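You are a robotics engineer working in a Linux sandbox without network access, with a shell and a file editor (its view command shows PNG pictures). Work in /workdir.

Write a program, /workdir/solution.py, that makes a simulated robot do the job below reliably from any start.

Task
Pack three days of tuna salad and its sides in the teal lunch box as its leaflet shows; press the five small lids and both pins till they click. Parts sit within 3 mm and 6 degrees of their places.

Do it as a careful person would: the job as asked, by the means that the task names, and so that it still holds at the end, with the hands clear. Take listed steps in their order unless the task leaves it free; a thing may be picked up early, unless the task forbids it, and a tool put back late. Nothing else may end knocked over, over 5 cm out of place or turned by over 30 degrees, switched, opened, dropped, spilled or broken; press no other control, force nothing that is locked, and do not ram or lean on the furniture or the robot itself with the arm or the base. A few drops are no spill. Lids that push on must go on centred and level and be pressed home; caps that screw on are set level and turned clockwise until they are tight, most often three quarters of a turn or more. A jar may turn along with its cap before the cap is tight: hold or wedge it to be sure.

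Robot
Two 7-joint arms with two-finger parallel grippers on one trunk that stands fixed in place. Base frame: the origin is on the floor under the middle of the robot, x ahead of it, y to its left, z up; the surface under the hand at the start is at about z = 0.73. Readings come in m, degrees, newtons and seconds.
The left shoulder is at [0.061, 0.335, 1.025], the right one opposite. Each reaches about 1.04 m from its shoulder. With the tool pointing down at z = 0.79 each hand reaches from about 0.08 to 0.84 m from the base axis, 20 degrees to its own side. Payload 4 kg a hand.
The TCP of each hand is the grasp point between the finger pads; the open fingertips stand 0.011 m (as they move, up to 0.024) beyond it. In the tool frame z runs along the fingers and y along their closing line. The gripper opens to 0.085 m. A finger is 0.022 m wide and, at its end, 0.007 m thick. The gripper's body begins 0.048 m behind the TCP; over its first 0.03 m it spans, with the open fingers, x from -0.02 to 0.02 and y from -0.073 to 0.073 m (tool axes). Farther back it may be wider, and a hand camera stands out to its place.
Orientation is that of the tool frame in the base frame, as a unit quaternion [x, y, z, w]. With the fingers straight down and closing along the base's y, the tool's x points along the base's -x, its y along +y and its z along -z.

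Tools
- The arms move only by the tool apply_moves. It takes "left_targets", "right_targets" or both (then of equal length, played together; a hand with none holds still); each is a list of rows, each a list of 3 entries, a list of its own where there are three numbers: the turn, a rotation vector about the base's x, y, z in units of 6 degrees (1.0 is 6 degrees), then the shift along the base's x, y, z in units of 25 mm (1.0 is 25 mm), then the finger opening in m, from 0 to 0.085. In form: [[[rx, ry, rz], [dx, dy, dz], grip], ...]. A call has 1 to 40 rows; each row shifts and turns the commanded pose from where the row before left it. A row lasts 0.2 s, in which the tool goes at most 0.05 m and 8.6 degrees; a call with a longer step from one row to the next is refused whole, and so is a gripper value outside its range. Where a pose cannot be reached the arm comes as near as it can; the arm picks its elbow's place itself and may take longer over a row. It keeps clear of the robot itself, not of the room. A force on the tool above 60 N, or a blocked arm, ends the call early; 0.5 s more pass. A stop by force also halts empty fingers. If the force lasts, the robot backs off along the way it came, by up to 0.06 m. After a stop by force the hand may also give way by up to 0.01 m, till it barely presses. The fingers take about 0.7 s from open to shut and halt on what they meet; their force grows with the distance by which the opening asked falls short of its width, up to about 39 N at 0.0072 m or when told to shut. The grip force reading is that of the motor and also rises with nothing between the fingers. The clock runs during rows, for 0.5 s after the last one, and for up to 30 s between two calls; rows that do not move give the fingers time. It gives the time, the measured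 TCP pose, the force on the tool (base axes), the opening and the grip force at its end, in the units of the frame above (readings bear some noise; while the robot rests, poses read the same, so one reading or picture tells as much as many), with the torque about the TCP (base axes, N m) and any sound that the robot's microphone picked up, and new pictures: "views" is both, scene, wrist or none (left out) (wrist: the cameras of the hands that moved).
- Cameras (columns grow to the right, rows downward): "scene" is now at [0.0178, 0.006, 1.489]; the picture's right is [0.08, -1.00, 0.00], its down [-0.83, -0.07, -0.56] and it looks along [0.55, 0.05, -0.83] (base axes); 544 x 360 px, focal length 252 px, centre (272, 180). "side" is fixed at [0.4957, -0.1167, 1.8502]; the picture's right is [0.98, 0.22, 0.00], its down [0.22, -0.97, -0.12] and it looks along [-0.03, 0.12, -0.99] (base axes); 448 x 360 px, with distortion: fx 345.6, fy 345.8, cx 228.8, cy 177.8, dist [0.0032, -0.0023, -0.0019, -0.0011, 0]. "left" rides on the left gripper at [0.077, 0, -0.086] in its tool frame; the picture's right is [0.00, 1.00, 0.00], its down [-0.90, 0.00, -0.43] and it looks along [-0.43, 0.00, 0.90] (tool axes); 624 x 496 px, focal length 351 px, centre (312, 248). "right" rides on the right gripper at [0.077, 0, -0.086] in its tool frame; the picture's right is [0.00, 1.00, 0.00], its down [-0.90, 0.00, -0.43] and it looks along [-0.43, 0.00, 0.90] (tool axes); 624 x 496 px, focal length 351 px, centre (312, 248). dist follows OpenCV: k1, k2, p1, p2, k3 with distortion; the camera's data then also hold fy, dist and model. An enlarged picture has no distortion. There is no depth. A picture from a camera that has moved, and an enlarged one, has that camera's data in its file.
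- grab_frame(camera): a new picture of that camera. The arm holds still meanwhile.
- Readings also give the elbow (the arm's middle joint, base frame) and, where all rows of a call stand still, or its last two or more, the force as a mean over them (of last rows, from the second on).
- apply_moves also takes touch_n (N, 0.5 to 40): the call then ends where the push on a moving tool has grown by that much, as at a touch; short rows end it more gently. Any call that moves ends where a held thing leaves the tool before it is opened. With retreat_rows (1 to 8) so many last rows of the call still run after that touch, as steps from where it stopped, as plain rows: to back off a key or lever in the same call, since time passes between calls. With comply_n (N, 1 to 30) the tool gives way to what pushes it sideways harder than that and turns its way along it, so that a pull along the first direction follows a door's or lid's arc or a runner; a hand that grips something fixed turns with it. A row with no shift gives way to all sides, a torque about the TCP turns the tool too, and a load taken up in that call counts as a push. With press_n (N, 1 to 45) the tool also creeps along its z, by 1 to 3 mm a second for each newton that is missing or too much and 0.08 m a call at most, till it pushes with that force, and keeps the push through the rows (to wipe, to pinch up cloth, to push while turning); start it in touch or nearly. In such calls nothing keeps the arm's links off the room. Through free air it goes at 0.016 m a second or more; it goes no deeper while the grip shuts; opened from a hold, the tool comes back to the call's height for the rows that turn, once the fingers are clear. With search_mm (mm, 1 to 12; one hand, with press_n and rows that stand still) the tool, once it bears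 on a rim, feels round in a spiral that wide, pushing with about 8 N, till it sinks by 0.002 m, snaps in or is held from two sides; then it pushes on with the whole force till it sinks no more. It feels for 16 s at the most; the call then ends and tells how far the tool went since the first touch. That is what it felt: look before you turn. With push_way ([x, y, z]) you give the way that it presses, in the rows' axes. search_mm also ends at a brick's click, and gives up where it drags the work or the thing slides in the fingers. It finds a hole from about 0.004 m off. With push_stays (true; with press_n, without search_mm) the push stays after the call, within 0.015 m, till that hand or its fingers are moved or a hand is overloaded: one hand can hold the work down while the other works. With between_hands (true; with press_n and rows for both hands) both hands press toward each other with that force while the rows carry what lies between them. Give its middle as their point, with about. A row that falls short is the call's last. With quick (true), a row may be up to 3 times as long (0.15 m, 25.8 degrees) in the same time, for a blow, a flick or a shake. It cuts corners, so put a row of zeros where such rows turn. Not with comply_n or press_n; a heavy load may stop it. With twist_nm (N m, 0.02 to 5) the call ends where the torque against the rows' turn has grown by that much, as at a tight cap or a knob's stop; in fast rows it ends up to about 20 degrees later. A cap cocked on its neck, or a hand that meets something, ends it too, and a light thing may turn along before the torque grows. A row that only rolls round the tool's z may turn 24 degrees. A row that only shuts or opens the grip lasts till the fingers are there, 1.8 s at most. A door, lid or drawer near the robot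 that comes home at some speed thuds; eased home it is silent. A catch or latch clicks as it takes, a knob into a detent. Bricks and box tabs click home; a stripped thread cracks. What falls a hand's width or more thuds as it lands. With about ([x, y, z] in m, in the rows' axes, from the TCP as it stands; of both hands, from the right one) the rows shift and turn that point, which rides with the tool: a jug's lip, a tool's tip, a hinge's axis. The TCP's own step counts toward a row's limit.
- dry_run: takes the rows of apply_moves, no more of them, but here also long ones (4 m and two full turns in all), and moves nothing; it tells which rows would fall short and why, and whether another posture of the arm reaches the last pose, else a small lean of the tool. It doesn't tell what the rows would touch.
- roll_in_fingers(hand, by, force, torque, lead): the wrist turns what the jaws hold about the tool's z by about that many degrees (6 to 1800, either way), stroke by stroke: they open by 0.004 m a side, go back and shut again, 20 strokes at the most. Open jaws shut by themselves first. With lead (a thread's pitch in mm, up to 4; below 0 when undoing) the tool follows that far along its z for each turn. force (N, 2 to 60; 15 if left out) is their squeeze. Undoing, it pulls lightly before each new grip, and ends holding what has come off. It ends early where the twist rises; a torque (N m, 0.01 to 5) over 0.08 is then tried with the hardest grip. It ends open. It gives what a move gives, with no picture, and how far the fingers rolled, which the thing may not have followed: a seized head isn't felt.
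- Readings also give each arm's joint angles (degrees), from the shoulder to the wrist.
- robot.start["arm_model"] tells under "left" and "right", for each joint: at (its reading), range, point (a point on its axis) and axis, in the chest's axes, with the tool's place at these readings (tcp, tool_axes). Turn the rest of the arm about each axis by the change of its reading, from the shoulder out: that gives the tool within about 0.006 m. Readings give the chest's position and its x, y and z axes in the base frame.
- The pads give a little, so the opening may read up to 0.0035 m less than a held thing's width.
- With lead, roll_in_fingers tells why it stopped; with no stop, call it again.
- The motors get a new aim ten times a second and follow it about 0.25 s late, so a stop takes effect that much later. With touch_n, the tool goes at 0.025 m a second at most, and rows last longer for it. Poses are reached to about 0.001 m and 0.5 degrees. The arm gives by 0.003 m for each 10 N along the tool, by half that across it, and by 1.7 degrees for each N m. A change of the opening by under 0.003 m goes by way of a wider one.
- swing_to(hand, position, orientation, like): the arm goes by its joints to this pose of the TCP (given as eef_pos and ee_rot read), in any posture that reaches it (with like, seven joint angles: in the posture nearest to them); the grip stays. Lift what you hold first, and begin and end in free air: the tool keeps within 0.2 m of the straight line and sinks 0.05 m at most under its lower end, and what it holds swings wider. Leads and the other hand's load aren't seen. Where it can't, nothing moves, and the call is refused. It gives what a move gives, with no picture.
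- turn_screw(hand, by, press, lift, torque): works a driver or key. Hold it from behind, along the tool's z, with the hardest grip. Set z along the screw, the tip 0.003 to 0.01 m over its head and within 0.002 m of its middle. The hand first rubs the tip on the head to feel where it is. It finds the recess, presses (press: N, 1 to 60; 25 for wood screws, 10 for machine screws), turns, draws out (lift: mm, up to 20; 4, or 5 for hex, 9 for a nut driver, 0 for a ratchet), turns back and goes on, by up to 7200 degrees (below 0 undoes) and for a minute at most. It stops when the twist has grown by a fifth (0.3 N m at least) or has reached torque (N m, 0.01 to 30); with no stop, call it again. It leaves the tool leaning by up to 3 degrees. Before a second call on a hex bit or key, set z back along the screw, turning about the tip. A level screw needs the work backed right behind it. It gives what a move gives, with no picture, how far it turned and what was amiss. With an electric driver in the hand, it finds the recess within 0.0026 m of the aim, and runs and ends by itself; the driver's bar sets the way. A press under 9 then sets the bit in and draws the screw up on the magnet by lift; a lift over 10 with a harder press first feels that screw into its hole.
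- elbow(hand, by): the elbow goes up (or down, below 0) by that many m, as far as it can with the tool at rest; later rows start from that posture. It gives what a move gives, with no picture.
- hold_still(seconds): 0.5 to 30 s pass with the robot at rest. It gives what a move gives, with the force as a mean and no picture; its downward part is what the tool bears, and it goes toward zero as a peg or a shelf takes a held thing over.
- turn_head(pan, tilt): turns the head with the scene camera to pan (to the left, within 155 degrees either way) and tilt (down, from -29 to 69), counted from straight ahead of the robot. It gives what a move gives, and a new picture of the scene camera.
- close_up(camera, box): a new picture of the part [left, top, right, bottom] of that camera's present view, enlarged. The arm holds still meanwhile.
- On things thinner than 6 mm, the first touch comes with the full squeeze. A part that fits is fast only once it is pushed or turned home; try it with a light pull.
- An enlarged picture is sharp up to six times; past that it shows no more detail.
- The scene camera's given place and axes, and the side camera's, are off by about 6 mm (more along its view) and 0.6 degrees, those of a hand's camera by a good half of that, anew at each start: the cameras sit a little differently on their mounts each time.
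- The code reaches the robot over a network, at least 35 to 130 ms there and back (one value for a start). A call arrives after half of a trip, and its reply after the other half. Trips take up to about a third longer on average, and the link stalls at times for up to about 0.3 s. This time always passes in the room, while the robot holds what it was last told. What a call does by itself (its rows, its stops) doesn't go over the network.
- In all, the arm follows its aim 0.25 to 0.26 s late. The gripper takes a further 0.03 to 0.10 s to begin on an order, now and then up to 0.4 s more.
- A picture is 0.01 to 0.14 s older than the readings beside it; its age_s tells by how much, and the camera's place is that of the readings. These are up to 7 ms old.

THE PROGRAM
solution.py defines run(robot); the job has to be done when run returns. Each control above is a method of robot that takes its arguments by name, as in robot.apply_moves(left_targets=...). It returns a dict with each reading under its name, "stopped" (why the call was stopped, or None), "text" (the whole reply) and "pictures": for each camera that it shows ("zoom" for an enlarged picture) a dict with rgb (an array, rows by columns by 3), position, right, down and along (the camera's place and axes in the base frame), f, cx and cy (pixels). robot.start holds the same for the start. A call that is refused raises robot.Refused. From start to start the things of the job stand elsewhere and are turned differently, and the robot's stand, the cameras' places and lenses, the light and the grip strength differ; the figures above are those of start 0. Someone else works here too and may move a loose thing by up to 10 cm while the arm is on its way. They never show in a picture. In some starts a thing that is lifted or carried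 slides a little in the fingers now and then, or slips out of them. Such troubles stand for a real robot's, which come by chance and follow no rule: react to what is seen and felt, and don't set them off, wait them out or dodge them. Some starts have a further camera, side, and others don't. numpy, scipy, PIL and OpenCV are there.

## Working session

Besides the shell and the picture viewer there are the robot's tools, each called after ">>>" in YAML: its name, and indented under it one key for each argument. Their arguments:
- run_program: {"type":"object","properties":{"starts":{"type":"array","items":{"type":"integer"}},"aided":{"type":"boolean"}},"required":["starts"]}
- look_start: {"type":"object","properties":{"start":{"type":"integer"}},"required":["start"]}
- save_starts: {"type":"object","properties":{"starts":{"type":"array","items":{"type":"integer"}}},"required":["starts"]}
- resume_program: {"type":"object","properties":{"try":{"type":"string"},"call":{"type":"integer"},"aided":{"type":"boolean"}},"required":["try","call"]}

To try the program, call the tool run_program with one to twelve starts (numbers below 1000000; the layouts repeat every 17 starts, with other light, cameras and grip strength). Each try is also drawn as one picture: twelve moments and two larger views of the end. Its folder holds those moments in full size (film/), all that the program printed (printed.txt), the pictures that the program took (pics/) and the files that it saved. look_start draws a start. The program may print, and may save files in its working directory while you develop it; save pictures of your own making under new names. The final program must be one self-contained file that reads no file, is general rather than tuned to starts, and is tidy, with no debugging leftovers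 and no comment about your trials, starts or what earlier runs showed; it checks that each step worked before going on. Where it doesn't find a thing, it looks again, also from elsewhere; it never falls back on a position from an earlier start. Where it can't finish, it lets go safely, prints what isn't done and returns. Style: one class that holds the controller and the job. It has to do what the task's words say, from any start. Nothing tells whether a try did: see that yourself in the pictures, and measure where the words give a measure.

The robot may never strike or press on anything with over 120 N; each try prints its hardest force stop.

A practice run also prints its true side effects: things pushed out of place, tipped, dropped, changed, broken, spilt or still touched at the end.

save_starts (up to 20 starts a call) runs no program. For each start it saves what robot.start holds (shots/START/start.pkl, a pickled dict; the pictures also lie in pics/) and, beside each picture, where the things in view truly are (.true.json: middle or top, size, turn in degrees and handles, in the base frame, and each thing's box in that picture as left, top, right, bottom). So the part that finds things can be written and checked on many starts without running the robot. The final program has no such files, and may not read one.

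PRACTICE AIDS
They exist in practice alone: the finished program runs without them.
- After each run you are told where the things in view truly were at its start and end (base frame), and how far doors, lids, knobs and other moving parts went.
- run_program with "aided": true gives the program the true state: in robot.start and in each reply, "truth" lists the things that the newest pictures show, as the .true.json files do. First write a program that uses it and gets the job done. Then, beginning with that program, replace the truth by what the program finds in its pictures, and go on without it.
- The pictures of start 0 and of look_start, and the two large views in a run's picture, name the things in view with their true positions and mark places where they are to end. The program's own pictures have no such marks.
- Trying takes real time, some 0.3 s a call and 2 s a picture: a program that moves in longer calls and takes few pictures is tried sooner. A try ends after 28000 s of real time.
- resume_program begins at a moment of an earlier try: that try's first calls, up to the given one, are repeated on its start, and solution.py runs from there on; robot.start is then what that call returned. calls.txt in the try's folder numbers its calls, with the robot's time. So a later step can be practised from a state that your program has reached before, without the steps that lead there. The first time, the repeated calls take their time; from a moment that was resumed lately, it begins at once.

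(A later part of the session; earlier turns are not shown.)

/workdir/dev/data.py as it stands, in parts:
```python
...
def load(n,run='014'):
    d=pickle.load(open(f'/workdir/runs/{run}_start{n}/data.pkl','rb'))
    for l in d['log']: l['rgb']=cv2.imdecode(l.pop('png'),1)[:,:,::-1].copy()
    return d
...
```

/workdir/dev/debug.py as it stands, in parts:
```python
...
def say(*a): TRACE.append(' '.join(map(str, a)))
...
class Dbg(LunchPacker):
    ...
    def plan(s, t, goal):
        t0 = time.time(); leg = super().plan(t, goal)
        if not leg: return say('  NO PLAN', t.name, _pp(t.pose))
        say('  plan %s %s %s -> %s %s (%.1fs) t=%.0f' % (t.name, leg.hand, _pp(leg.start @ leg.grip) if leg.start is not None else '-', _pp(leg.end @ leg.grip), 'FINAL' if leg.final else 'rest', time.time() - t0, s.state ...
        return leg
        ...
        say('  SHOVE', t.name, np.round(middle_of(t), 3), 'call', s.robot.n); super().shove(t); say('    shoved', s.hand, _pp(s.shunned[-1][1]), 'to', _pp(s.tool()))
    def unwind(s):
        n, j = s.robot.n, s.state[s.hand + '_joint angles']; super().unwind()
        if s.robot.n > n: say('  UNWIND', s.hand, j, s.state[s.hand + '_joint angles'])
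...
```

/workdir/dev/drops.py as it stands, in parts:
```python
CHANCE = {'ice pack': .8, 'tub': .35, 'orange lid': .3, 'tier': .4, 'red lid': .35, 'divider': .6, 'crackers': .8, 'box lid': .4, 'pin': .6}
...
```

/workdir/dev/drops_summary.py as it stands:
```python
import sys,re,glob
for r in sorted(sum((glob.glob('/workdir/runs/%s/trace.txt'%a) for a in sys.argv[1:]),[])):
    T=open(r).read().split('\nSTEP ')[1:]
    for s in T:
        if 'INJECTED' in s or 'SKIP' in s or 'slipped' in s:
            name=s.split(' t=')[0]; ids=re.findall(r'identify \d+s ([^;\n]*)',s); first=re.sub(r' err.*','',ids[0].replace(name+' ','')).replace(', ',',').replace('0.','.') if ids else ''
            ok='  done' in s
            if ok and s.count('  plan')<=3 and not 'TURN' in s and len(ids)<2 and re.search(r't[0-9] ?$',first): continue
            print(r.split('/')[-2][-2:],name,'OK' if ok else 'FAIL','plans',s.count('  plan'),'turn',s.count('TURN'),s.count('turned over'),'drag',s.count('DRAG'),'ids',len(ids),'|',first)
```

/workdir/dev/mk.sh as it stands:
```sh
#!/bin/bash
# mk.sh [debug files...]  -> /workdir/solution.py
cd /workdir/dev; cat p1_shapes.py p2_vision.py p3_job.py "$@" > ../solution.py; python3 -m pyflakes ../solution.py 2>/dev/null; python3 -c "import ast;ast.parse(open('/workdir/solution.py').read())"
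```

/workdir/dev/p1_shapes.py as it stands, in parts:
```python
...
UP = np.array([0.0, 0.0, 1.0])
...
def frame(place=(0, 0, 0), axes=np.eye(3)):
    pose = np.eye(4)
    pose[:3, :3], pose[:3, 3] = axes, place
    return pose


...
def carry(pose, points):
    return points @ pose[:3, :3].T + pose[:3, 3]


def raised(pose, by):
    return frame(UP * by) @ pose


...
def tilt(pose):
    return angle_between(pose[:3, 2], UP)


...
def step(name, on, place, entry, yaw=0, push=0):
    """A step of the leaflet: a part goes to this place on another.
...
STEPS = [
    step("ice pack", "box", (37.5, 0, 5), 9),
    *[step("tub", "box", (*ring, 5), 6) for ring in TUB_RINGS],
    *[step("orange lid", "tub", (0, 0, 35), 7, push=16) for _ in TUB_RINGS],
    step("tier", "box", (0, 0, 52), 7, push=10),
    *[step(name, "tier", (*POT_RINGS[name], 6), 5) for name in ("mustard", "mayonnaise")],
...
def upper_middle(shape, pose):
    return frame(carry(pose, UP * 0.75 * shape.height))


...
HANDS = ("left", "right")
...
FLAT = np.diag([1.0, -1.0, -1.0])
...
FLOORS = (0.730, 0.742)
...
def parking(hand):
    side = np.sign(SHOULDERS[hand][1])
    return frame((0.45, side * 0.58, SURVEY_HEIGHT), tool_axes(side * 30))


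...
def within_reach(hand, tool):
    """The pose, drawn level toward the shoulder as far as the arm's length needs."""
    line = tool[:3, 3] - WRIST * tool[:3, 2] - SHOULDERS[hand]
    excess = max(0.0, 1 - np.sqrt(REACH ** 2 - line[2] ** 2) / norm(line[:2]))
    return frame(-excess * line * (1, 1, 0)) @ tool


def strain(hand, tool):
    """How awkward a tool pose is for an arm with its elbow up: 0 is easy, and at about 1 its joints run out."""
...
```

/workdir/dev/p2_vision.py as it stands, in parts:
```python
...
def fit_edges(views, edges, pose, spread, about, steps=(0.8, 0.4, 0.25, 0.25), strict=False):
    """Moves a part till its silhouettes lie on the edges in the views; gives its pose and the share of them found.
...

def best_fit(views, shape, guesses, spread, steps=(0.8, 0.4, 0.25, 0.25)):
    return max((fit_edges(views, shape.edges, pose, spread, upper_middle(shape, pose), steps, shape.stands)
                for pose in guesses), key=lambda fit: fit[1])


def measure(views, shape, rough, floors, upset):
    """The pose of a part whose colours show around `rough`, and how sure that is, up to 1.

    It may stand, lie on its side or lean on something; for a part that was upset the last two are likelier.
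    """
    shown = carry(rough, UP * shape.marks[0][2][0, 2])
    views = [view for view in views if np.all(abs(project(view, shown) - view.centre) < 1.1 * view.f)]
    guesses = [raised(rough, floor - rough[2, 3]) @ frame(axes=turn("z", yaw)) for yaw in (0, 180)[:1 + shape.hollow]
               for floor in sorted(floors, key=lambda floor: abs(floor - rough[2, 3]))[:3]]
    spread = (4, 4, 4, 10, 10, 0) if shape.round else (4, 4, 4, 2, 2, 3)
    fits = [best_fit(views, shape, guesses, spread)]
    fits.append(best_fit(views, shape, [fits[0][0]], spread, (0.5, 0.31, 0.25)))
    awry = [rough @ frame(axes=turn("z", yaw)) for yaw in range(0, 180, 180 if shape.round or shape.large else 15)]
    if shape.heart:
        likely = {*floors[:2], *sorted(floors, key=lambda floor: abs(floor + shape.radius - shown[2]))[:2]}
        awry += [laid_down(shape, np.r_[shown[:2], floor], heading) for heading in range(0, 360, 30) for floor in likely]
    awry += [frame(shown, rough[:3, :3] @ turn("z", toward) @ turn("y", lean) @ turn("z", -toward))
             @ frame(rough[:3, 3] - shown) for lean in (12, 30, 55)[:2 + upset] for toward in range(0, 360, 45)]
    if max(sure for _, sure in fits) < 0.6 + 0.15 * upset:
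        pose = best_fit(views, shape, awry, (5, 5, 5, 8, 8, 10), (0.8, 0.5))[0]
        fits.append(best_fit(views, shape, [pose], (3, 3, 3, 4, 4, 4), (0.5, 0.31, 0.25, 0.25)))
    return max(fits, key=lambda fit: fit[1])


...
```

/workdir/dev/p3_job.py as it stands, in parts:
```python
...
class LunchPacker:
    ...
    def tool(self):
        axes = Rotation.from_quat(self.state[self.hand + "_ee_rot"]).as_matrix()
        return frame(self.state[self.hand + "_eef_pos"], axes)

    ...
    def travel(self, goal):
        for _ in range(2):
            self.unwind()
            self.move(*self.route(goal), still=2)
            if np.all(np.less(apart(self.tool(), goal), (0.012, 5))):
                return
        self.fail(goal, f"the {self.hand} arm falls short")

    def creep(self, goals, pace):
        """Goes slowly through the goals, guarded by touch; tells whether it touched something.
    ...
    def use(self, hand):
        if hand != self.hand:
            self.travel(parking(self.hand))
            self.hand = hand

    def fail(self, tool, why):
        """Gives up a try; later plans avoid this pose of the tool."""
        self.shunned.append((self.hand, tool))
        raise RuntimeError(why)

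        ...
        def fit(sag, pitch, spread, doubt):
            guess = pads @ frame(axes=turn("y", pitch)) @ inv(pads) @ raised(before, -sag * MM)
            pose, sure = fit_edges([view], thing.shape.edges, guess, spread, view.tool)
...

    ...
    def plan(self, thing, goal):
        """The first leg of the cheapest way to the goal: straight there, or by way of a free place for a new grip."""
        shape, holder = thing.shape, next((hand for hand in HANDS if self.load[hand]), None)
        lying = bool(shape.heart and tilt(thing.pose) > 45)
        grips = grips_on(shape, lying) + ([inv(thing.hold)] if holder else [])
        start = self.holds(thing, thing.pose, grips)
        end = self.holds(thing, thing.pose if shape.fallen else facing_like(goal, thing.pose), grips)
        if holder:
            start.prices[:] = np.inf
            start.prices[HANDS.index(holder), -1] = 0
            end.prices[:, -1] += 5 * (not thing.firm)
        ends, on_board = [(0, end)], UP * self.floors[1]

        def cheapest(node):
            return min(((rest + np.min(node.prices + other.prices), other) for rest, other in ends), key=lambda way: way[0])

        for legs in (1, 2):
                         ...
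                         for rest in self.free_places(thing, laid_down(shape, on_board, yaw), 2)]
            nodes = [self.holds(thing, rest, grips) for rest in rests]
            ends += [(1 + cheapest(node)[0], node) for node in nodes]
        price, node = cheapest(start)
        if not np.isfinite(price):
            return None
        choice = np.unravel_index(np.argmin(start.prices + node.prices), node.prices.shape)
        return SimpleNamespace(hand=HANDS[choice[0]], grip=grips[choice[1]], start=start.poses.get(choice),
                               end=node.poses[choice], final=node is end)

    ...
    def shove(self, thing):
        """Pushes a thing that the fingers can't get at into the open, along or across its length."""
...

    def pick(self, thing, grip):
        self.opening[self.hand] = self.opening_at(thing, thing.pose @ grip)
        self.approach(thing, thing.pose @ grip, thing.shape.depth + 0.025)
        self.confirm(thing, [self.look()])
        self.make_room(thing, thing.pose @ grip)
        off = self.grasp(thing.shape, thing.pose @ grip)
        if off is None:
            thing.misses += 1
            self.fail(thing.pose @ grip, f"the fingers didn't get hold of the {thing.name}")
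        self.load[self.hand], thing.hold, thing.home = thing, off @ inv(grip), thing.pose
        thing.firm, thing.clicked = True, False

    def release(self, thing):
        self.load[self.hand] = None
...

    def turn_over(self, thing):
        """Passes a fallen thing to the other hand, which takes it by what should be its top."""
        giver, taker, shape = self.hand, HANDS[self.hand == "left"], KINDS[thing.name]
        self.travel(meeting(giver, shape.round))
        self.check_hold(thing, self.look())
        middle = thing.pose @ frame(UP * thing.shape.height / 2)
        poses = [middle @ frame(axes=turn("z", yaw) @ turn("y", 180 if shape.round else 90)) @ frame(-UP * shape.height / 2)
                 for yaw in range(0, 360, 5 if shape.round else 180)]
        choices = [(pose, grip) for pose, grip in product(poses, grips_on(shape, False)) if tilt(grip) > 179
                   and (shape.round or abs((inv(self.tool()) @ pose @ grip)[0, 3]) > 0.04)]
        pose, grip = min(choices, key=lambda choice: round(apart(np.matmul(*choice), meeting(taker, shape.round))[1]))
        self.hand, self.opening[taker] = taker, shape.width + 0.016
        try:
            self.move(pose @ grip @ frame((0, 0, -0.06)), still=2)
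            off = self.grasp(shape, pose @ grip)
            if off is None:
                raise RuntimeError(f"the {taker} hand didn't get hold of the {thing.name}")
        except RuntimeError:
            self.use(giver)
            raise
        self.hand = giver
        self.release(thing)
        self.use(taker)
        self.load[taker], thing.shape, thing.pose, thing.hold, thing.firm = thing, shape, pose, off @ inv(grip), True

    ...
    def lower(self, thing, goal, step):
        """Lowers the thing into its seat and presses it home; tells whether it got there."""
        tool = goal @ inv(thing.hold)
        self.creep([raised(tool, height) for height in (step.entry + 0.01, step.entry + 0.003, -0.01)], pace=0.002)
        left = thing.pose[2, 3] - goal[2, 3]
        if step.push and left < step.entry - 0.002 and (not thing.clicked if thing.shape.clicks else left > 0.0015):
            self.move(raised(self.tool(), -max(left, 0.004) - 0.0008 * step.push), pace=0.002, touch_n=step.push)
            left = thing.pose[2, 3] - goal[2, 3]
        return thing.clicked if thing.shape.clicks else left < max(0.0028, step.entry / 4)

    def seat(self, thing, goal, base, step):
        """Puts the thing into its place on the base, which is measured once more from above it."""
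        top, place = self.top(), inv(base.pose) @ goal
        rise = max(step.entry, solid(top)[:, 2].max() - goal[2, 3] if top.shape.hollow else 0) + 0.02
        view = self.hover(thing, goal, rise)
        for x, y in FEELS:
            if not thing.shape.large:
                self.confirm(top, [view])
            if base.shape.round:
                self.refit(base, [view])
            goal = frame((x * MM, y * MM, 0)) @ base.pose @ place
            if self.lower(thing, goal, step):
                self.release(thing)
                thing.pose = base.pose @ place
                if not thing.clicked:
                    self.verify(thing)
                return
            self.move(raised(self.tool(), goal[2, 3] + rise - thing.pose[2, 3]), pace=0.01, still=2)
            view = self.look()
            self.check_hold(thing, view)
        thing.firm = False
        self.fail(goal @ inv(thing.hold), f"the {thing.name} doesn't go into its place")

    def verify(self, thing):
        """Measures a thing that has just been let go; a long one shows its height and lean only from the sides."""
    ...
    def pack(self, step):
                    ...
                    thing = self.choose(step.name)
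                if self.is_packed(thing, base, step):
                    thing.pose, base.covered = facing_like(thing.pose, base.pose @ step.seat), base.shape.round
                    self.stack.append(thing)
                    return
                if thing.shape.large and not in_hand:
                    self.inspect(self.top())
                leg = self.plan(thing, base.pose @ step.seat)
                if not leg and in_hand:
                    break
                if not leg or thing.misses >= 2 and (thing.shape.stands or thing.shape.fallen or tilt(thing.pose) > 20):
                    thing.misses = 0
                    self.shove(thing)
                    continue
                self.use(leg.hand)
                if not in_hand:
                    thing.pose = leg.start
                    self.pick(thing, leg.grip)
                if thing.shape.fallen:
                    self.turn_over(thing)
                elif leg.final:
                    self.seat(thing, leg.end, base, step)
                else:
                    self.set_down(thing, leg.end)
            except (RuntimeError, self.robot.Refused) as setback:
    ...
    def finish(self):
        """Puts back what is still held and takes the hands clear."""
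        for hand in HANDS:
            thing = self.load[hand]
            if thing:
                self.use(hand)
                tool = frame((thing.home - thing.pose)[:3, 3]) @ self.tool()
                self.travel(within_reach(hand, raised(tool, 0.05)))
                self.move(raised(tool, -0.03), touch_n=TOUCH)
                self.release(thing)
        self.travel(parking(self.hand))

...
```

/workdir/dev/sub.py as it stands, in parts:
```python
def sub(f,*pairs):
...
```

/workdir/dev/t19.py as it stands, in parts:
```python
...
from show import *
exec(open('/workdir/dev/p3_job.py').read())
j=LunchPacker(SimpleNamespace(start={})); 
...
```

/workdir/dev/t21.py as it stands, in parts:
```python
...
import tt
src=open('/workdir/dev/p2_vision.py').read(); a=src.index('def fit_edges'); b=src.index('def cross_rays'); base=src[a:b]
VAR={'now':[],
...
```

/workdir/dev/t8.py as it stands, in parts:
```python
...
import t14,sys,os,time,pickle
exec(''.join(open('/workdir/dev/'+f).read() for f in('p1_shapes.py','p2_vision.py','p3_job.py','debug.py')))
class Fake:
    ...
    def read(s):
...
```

```bash
cd /workdir; for a in "36 1" "44 1" "45 1" "47 1"; do set -- $a; for k in 1 2; do if dev/st 023_start$1 pin $k 200 | grep -q "INJECTED\|slipped\|left the tool"; then echo "=== $1 pin $k"; dev/st 023_start$1 pin $k 200 | grep -v "^width\|heard None | stopped in row\|^call.*heard None" | head -30 | cut -c1-130; fi; done; done
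```

```text
=== 36 pin 1
STEP pin t=1580 call 702
plan pin left [.398,-.076,.832] h-126 l20 F
#116 refit pin sure .80 like .76 d [0.6,0.7,0.1] tilt 0.2 
INJECTED drop of pin row 2 at [.415,-.055,.952] h-111 l20
SHORT travel 326.0mm 159.4deg left [.603,.212,.957] h90 l20 at [.415,-.054,.952] h-111 l20
sightings upright ['1.18/.66 [.403,-.07,.746] t2']
#117 identify 6s pin [.402,-.072,.746] t0 
plan pin left [.399,-.078,.833] h-116 l20 F
#118 refit pin sure .75 like .64 d [-0.2,2.0,-0.1] tilt 2.2 
#119 hold pin sure .76 d [0.7,-0.2,0.9] rot [-1.0,-3.3,0.1] 
#120 refit box lid sure .89 like .91 d [-0.1,-0.0,0.2] tilt 0.1 err [-0.6,-0.5,1.0]
call 737 row 32 (left hand): TOUCH F [0.5,-0.2,-2.9]
call 738 heard snap | row 13 (left hand): TOUCH F [-0.2,-0.6,-4.0]
lower True [2.1,-0.2,-0.4] F [-0.2,-0.6,-4.0] clicked True
done pin in box frame [-0.0,109.1,44.0]
=== 36 pin 2
STEP pin t=1664 call 740
plan pin left [.402,-.12,.832] h-117 l0 F
#121 refit pin sure .79 like .23 d [0.3,1.8,0.1] tilt 0.7 
call 746 heard thud | row 15 (left hand): the held thing left the tool; the commanded pose is now the measured one | F [1.5,0.6,0.
SHORT travel 91.6mm 48.5deg left [.603,-.013,.955] h-0 l0 at [.522,-.055,.954] h-49 l0
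sightings upright ['1.06/.63 [.468,-.086,.75] t89']
#122 identify 7s pin [.468,-.086,.75] t89 
plan pin left [.526,-.061,.771] h-156 l16 -> [.41,-.007,.768] h-90 l21 rest
#123 refit pin sure .78w like .82 d [-0.9,3.8,-0.5] tilt 89.8 
#124 hold pin sure .76 d [-1.1,-0.0,-0.5] rot [0.1,0.2,0.3] 
call 773 row 9 (left hand): TOUCH F [0.8,0.1,0.7]
#125 refit pin sure .45 like .81 d [-0.3,0.1,0.3] tilt 84.0 
!! the pin isn't where it was.
sightings upright ['1.13/.56 [.386,-.015,.687] t23']
#126 identify 6s pin [.386,-.015,.687] t23 
plan pin right [.41,-.001,.77] h26 l3 F
#127 refit pin sure .37 like .71 d [0.4,-1.9,0.1] tilt 23.2 
!! the pin isn't where it was.
sightings upright ['1.13/.55 [.387,-.006,.685] t20']
#128 identify 6s pin [.387,-.006,.685] t20 
plan pin right [.41,-.002,.77] h12 l0 F
#129 refit pin sure .41 like .66 d [-0.6,3.1,-0.1] tilt 19.5 
!! the pin isn't where it was.
sightings upright ['.98/.55 [.406,-.069,.737] t78']
#130 identify 14s pin [.406,-.069,.737] t78 
plan pin right [.411,.01,.769] h88 l33 F
#131 refit pin sure .53w like .68 d [0.2,0.8,4.7] tilt 80.3 
#132 refit pin sure .52 like .66 d [0.1,-0.4,1.8] tilt 81.9 
#133 hold pin sure .81 WIDE d [9.1,0.1,4.2] rot [0.1,-22.8,0.2] 
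!! the pin has slid in the fingers.
=== 44 pin 1
STEP pin t=2037 call 750
plan pin left [0.3,.078,.833] h-135 l10 F
call 751 [('left OOR','row 10 (row 10: joint 1 at its end (1 is at the shoulder); short by .007 m and 2.0 degrees)')]
call 752 [('left OOR','row 1 (row 1: joint 1 at its end (1 is at the shoulder); short by .021 m and 5.0 degrees)')]
SHORT travel 42.9mm 9.9deg left [.295,.073,.87] h-135 l10 at [.317,.088,.904] h-125 l7
!! the left arm falls short.
plan pin left [.301,.077,.833] h-108 l10 F
call 753 [('left OOR','row 1 (row 1: joint 1 at its end (1 is at the shoulder); short by .014 m and 5.0 degrees)')]
call 754 [('left OOR','row 1 (row 1: joint 1 at its end (1 is at the shoulder); short by .014 m and 5.0 degrees)')]
SHORT travel 41.8mm 16.7deg left [.299,.071,.87] h-108 l10 at [.319,.087,.903] h-124 l7
!! the left arm falls short.
plan pin left [.302,.077,.833] h-81 l10 F
call 755 [('left OOR','row 1 (row 1: joint 1 at its end (1 is at the shoulder); short by .007 m and 6.0 degrees)')]
call 756 [('left OOR','row 1 (row 1: joint 1 at its end (1 is at the shoulder); short by .006 m and 6.0 degrees)')]
SHORT travel 38.6mm 41.5deg left [.303,.07,.87] h-81 l10 at [.319,.086,.902] h-122 l8
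!! the left arm falls short.
plan pin left [.304,.077,.833] h-54 l10 F
call 757 [('left OOR','row 1 (row 1: joint 1 at its end (1 is at the shoulder); short by .004 m and 6.0 degrees)')]
call 758 [('left OOR','row 1 (row 1: joint 1 at its end (1 is at the shoulder); short by .004 m and 6.0 degrees)')]
SHORT travel 35.8mm 65.5deg left [.308,.072,.87] h-54 l10 at [.32,.086,.901] h-119 l7
!! the left arm falls short.
plan pin left [.305,.079,.833] h-27 l10 F
call 759 [('left OOR','row 1 (row 1: joint 1 at its end (1 is at the shoulder); short by .002 m and 3.0 degrees)')]
call 760 [('left OOR','row 1 (row 1: joint 1 at its end (1 is at the shoulder); short by .004 m and 6.0 degrees)')]
SHORT travel 33.6mm 86.0deg left [.311,.076,.87] h-27 l10 at [.322,.086,0.9] h-113 l7
!! the left arm falls short.
plan pin left [.305,.08,.833] h-0 l10 F
call 761 [('left OOR','row 1 (row 1: joint 1 at its end (1 is at the shoulder); short by .002 m and 4.0 degrees)')]
call 762 [('left OOR','row 1 (row 1: joint 1 at its end (1 is at the shoulder); short by .002 m and 4.0 degrees)')]
SHORT travel 31.5mm 104.7deg left [.312,.08,.87] h-0 l10 at [.324,.086,.899] h-104 l7
=== 45 pin 1
STEP pin t=1320 call 561
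plan pin left [.401,.077,.833] h-117 l10 F
#109 refit pin sure .78 like .56 d [0.5,0.4,-0.0] tilt 0.6 
call 567 heard thud |  | F [0.2,-0.2,0.1]
INJECTED drop of pin row 27 at [.602,.355,.956] h90 l10
#110 identify 4s pin MISSING
sightings upright ['.94/.57 [0.9,-.531,.747] t89','.91/.60 [.673,.426,.738] t79']
#111 identify 32s pin [0.9,-.531,.747] t89 
plan pin right [.859,-.459,.765] h119 l44 F
#112 refit pin sure .59w like .46 d [-0.8,-2.9,1.2] tilt 87.8 
#113 refit pin sure .58 like .46 d [-0.1,0.1,-0.7] tilt 87.2 
call 622 row 5 (right hand): TOUCH F [0.0,-0.4,2.8]
!! the fingers didn't get hold of the pin.
plan pin right [.859,-.461,.767] h113 l43 F
#114 refit pin sure .59 like .58 d [-1.7,-0.6,1.0] tilt 88.4 
call 627 row 5 (right hand): TOUCH F [-0.3,-0.8,1.9]
!! the fingers didn't get hold of the pin.
plan pin right [.857,-.462,.766] h113 l44 F
DRAG pin [ .88  -.501  .75 ] call 628
call 630 [('left OOR','row 25 (row 25: joint 4 at its end (1 is at the shoulder); short by .019 m and 0.0 degrees)')]
call 631 [('left OOR','row 5 (row 5: joint 4 at its end (1 is at the shoulder); short by .017 m and 0.0 degrees)')]
SHORT travel 439.2mm 0.4deg left [.88,-.501,.809] h-135 l0 at [.573,-.188,.819] h-135 l0
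!! the left arm falls short.
plan pin right [.857,-.462,.766] h113 l44 F
#115 refit pin sure .50 like .41 d [2.6,0.9,0.3] tilt 88.6 
call 636 row 5 (right hand): TOUCH F [-0.2,-0.6,2.4]
!! the fingers didn't get hold of the pin.
plan pin right [.858,-.467,.768] h113 l33 F
#116 refit pin sure .52w like .75 d [6.8,2.5,1.0] tilt 88.9 
#117 refit pin sure .55 like .75 d [0.2,0.2,-0.1] tilt 88.9 
=== 45 pin 2
STEP pin t=1659 call 669
plan pin left [.402,.03,.832] h-108 l0 F
#122 refit pin sure .82 like .31 d [0.2,-0.9,-0.0] tilt 0.7 
INJECTED drop of pin row 2 at [.43,.046,.95] h-93 l0
SHORT travel 195.4mm 93.0deg left [.604,.136,.955] h0 l0 at [.43,.046,.95] h-93 l0
sightings upright ['1.06/.69 [.402,.03,.744] t1']
#123 identify 7s pin [.401,.03,.744] t0 
plan pin left [.401,.03,.831] h-108 l0 F
#124 refit pin sure .81 like .33 d [-0.1,-0.2,0.0] tilt 0.6 
#125 hold pin sure .75 d [0.1,-0.1,0.3] rot [-0.4,-0.3,-0.0] 
#126 refit box lid sure .84 like .88 d [-0.2,-0.2,-0.3] tilt 0.2 err [-0.2,0.4,0.4]
call 705 row 32 (left hand): TOUCH F [0.1,-0.5,-2.9]
call 706 heard snap |  | F [-5.0,1.3,19.5]
lower True [3.8,-0.6,-1.2] F [-5.0,1.3,19.5] clicked True
done pin in box frame [0.0,-109.1,44.0]
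!! The lunch box is packed and pinned shut.
END t=1750 pictures 215 cpu 655
=== 47 pin 1
STEP pin t=1584 call 751
plan pin left [.352,.128,.832] h-108 l0 F
#115 refit pin sure .80 like .31 d [0.1,-0.4,-0.0] tilt 0.4 
call 757 row 7 (left hand): the held thing left the tool; the commanded pose is now the measured one | F [0.1,0.1,0.3]
INJECTED drop of pin row 15 at [.363,.146,.95] h-102 l0
SHORT travel 319.2mm 102.2deg left [.55,.403,.957] h0 l0 at [.363,.145,.95] h-102 l0
sightings upright ['1.12/.57 [.349,.122,.75] t91']
#116 identify 6s pin [.349,.122,.75] t91 
plan pin left [.419,.131,.767] h7 l7 -> [.416,.002,.768] h-45 l0 rest
#117 refit pin sure .57w like .94 d [-0.0,3.6,1.7] tilt 91.2 
#118 hold pin sure .61 d [-0.5,0.0,-0.6] rot [0.1,-0.2,0.6] 
call 783 row 8 (left hand): TOUCH F [0.5,0.0,0.5]
#119 refit pin sure .50w like -.17 d [2.9,-5.9,-2.7] tilt 83.6 
#120 refit pin sure .51 like -.17 d [-0.3,0.3,0.4] tilt 84.0 
plan pin right [.429,-.015,.766] h-45 l39 F
#121 refit pin sure .45w like .45 d [-1.7,1.3,3.7] tilt 85.2 
#122 refit pin sure .66w like .72 d [-3.9,3.4,0.5] tilt 85.0 
#123 refit pin sure .69 like .72 d [-0.2,0.1,-0.1] tilt 85.1 
!! the fingers didn't get hold of the pin.
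plan pin right [.424,-.01,.768] h-45 l40 F
#124 refit pin sure .34w like .60 d [-2.1,-1.3,0.7] tilt 84.0 
!! the pin isn't where it was.
sightings upright ['1.12/.64 [.338,.014,.743] t84']
#125 identify 5s pin [.338,.014,.743] t84 
plan pin right [.42,.01,.767] h-2 l39 F
#126 refit pin sure .74 like .78 d [-0.5,-1.0,1.2] tilt 85.0 
#127 hold pin sure .60 d [0.5,-0.1,-0.3] rot [-0.4,-1.1,-0.3] 
#128 refit box lid sure .93 like .48 d [0.0,0.3,0.0] tilt 0.1 err [0.5,-0.2,0.7]
call 825 row 32 (right hand): TOUCH F [0.7,0.9,-0.5]
lower False [3.3,2.5,5.5] F [-2.8,-5.8,19.4] clicked False
```

```bash
cd /workdir; f(){ for k in 1 2; do if dev/st 023_start$1 $2 $k 200 | grep -q "SKIP"; then echo "=== $1 $2 $k"; dev/st 023_start$1 $2 $k 300 | grep -v "^width\|TOUCH\|OOR\|^call.*heard None\|^SHORT" | sed -n "$3" | cut -c1-125; fi; done; }; f 36 pin 25,50p; f 48 pin 1,12p; f 49 pin 1,22p; f 51 pin 1,30p; f 45 divider 1,30p
```

```text
=== 36 pin 2
#131 refit pin sure .53w like .68 d [0.2,0.8,4.7] tilt 80.3 
#132 refit pin sure .52 like .66 d [0.1,-0.4,1.8] tilt 81.9 
#133 hold pin sure .81 WIDE d [9.1,0.1,4.2] rot [0.1,-22.8,0.2] 
!! the pin has slid in the fingers.
NO PLAN pin [.607,-.038,.875] h10 l157
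!! SKIPPED pin the pin couldn't be put in its place
!! The lunch box is packed and pinned shut.
END t=1890 pictures 279 cpu 703
=== 48 pin 2
STEP pin t=1271 call 562
plan pin left [.338,-.015,.833] h-135 l10 F
#100 refit pin sure .73 like .52 d [0.4,-0.0,-0.1] tilt 0.5 
call 568 heard thud |  | F [0.2,0.5,-0.3]
INJECTED drop of pin row 6 at [.542,.087,.956] h-90 l10
#101 identify 8s pin MISSING
#102 identify 19s pin MISSING
#103 identify 23s pin MISSING
!! SKIPPED pin can't find the pin
!! The lunch box is packed and pinned shut.
END t=1467 pictures 220 cpu 530
=== 49 pin 1
STEP pin t=2288 call 1174
plan pin left [.403,-.027,.832] h-108 l0 F
#323 refit pin sure .82 like .23 d [-0.1,-1.1,-0.0] tilt 0.8 
call 1180 heard thud |  | F [0.1,-0.5,-0.3]
INJECTED drop of pin row 8 at [.604,.248,.957] h-73 l0
sightings upright ['.81/.57 [.53,.154,.745] t85']
#324 identify 14s pin [.53,.154,.745] t85 
plan pin left [.526,.239,.763] h100 l53 F
#325 refit pin sure .63w like .54 d [-1.5,0.4,1.1] tilt 86.4 
SPREAD [-2.0,2.2,0.8]
!! the fingers didn't get hold of the pin.
plan pin left [.529,.24,.762] h-70 l58 F
#326 refit pin sure .25 like .83 d [0.2,-0.4,0.1] tilt 86.6 
!! the pin isn't where it was.
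#327 identify 2s pin MISSING
#328 identify 15s pin MISSING
sightings upright ['.73/.55 [.53,.154,.744] t84']
#329 identify 32s pin [.53,.154,.744] t84 
plan pin left [.529,.239,.764] h-70 l55 F
#330 refit pin sure .30 like .83 d [-0.0,0.3,0.7] tilt 84.4 
!! the pin isn't where it was.
#331 identify 1s pin MISSING
=== 51 pin 1
STEP pin t=1613 call 670
plan pin left [.402,-.077,.832] h-90 l20 F
#116 refit pin sure .72 like .80 d [-0.1,0.7,-0.0] tilt 0.6 
INJECTED drop of pin row 23 at [.603,.208,.956] h90 l20
sightings upright ['.76/.50 [.564,.152,.84] t87']
#117 identify 8s pin [.564,.152,.84] t87 
plan pin left [.612,.22,.859] h44 l45 F
#118 refit pin sure .32 like -.66 d [1.0,-0.5,0.1] tilt 87.4 
!! the pin isn't where it was.
sightings upright ['1.01/.67 [.564,.152,.848] t83']
#119 identify 5s pin [.564,.152,.848] t83 
plan pin left [.612,.218,.874] h49 l38 F
#120 refit pin sure .70 like .73 d [-0.2,-0.1,-0.1] tilt 82.7 
call 717 heard thud,thud | row 8 (left hand): the held thing left the tool; the commanded pose is now the measured one | F [-
sightings upright ['.88/.66 [.737,.333,.724] t66']
#121 identify 14s pin [.737,.333,.724] t66 
plan pin left [.694,.277,.772] h50 l21 F
#122 refit pin sure .70 like .26 d [0.8,-0.5,0.7] tilt 67.1 
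SPREAD [-0.3,-0.1,0.0]
!! the fingers didn't get hold of the pin.
plan pin left [.693,.276,.772] h50 l22 F
#123 refit pin sure .69 like .18 d [-0.1,-0.2,0.6] tilt 67.7 
SPREAD [0.5,0.1,-0.7]
!! the fingers didn't get hold of the pin.
plan pin left [.69,.273,.769] h-130 l35 F
DRAG pin [.716 .305 .74 ] call 750
dragged to [.748,.294,.799] h-60 l0
sightings upright ['.87/.63 [.751,.331,.73] t83']
#124 identify 42s pin [.751,.331,.73] t83 
plan pin left [.717,.257,.755] h65 l38 F
=== 45 divider 2
STEP divider t=1047 call 440
plan divider right [.408,.255,.779] h90 l0 F
#94 refit divider sure .84 like .62 d [-0.1,-0.2,0.9] tilt 1.0 err [0.4,0.3,1.0]
TURN OVER divider call 446
INJECTED drop of divider row 1 at [.415,.214,.88] h77 l7
sightings upright ['1.10/.71 [.392,.276,.757] t87']
sightings fallen ['1.59/.82 [.411,.277,.756] t1']
#95 identify 20s divider FALLEN [.411,.277,.756] t0 err [-0.6,-0.5,0.1]
plan divider right [.412,.257,.779] h91 l0 F
#96 refit divider sure .85 like .71 d [0.2,-0.0,0.9] tilt 1.0 err [-0.3,-0.5,1.0]
TURN OVER divider call 471
call 472 row 7 (right hand): the held thing left the tool; the commanded pose is now the measured one | F [2.7,-1.7,1.4]
sightings fallen ['1.34/.76 [.493,.228,.742] t1']
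#97 identify 56s divider FALLEN [.493,.228,.742] t0 err [-0.3,-0.0,0.9]
plan divider left [.492,.208,.766] h-93 l0 F
call 491 row 8 (left hand): the force on the tool passed its limit at 60 N (the readings are from after the stop); the comman
!! row 8 (left hand): the force on the tool passed its limit at 60 N (the readings are from after the stop); the commanded po
plan divider left [.492,.208,.766] h-93 l0 F
call 493 row 8 (left hand): the force on the tool passed its limit at 76 N (the readings are from after the stop); the comman
!! row 8 (left hand): the force on the tool passed its limit at 76 N (the readings are from after the stop); the commanded po
plan divider left [.492,.208,.766] h-93 l0 F
call 494 row 8 (left hand): the force on the tool passed its limit at 60 N (the readings are from after the stop); the comman
!! row 8 (left hand): the force on the tool passed its limit at 60 N (the readings are from after the stop); the commanded po
plan divider left [.492,.208,.766] h-93 l0 F
call 495 row 8 (left hand): the force on the tool passed its limit at 60 N (the readings are from after the stop); the comman
!! row 8 (left hand): the force on the tool passed its limit at 60 N (the readings are from after the stop); the commanded po
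plan divider left [.492,.208,.766] h-93 l0 F
call 496 row 8 (left hand): the force on the tool passed its limit at 60 N (the readings are from after the stop); the comman
!! row 8 (left hand): the force on the tool passed its limit at 60 N (the readings are from after the stop); the commanded po
plan divider left [.492,.208,.766] h-93 l0 F
```

```bash
cd /workdir/dev; cat > /tmp/e.py <<'EOF'
import sys; sys.path.insert(0, '/workdir/dev')
from sub import sub
s = open('/workdir/dev/p2_vision.py').read()
def between(a, b):
    i = s.index(a); return s[i:s.index(b, i)]
sub('p2_vision.py', (between('def best_fit(', 'def measure('), '''def best_fit(views, shape, guesses, spread, steps=(0.8, 0.4, 0.25, 0.25)):
    """The best of the fits from these guesses; one that is sunk in the table counts for nothing."""
    fits = [fit_edges(views, shape.edges, pose, spread, upper_middle(shape, pose), steps, shape.stands)
            for pose in guesses]
    return max(((pose, sure * (carry(pose, shape.body)[:, 2].min() > FLOORS[0] - 0.008)) for pose, sure in fits),
               key=lambda fit: fit[1])


'''))
s = open('/workdir/dev/p3_job.py').read()
sub('p3_job.py',
('''        if holder:
            start.prices[:] = np.inf''', '''        if shape.fallen and not shape.stands:
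            end.prices += [[3 * strain(taker, frame(goal[:3, 3] + 0.05 * UP, FLAT)) ** 4] for taker in HANDS[::-1]]
        if holder:
            start.prices[:] = np.inf'''),
('''                               end=node.poses[choice], final=node is end)''', '''                               end=node.poses[choice], final=node is end, blocked=start.prices[choice] > 10)'''),
('''    def pick(self, thing, grip):
''', '''    def pick(self, thing, grip):
        thing.misses += 1
'''),
('''            thing.misses += 1
            self.fail(thing.pose @ grip''', '''            self.fail(thing.pose @ grip'''),
('''        self.load[self.hand], thing.hold, thing.home = thing, off @ inv(grip), thing.pose
        thing.firm, thing.clicked = True, False
''', '''        self.load[self.hand], thing.hold, thing.home, thing.taken = thing, off @ inv(grip), thing.pose, self.tool()
        thing.firm, thing.clicked, thing.misses = True, False, 0
'''),
('''    def turn_over(self''', '''    def put_back(self, thing):
        """Lowers a thing where it was picked up, however it now sits in the fingers, and lets go."""
        self.travel(within_reach(self.hand, raised(thing.taken, 0.05)))
        self.creep([raised(self.tool(), -0.06)], pace=0.004)
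        self.release(thing)
        thing.known = False

    def turn_over(self'''),
('''        return thing.clicked if thing.shape.clicks else left < max(0.0028, step.entry / 4)
''', '''        return thing.clicked or left < max(0.0028, step.entry / 4)
'''),
('''"""Lowers the thing into its seat and presses it home; tells whether it got there."""''', '''"""Lowers the thing into its seat and presses it home; tells whether it is in far enough to be let go."""'''),
('''                thing.pose = base.pose @ place
                if not thing.clicked:
                    self.verify(thing)
                return
''', '''                if thing.clicked or not thing.shape.clicks:
                    thing.pose = base.pose @ place
                if not thing.shape.clicks:
                    self.verify(thing)
                return
'''),
(between('''                if not leg and in_hand:''', '''                self.use(leg.hand)'''), '''                if not leg and in_hand:
                    self.put_back(thing)
                    continue
                in_holder = not (thing.shape.stands or thing.shape.fallen or tilt(thing.pose) > 20)
                if not leg or thing.misses >= (1 if leg.blocked else 3) and not in_holder:
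                    thing.misses = 0
                    self.shove(thing)
                    continue
'''),
(between('''            thing = self.load[hand]
            if thing:
                self.use(hand)''', '''        self.travel(parking(self.hand))

    def run'''), '''            if self.load[hand]:
                self.use(hand)
                self.put_back(self.load[hand])
'''),
)
sub('debug.py',
("'FINAL' if leg.final else 'rest',", "('FINAL' if leg.final else 'rest') + ' BLOCKED' * bool(leg.blocked),"),
('''    def unwind(s):''', '''    def put_back(s, t):
        say('  PUT BACK', t.name); super().put_back(t)
    def unwind(s):'''))
EOF
python3 /tmp/e.py; cat > focus.py <<'EOF'
STEPS[:] = [q for q in STEPS if q.name in ('ice pack', 'tier', 'divider', 'crackers', 'box lid', 'pin')]
CHANCE.update({'ice pack': 1, 'tier': 0, 'divider': .7, 'crackers': .4, 'box lid': 0, 'pin': .9})
T0 = time.time()
class Focus(Dropper):
    def pack(s, step):
        s.t0 = time.time()
        if s.t0 - T0 < 3000: super().pack(step)
    def plan(s, t, goal):
        if time.time() - s.t0 > 900: raise LookupError('TIME')
        return super().plan(t, goal)
JOB = Focus
EOF
sed -i 's/|SPREAD|DRAG|dragged|/|SPREAD|SHOVE|shoved|UNWIND|PUT BACK|BLOCKED|/' an; sed -i "s/'drag',s.count('DRAG')/'shove',s.count('SHOVE')/" drops_summary.py; cd ..; grep -h "BLOCKED" runs/025*/trace.txt | head -1; dev/mk.sh debug.py drops.py focus.py; cd dev; export OMP_NUM_THREADS=1; rm -f /tmp/map*.pkl; python3 t8.py '025_start53$' '025_start61$' | grep "BLOCK\|!! [^S]\|Error\|line" | cut -c1-170
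```

```text
!! The lunch box is packed and pinned shut.
!! The lunch box is packed and pinned shut.
```

```bash
cd /workdir; sed -i 's/(1 if leg.blocked else 3)/(2 if leg.blocked else 3)/' dev/p3_job.py; dev/mk.sh debug.py drops.py focus.py
```

```text
(no output)
```

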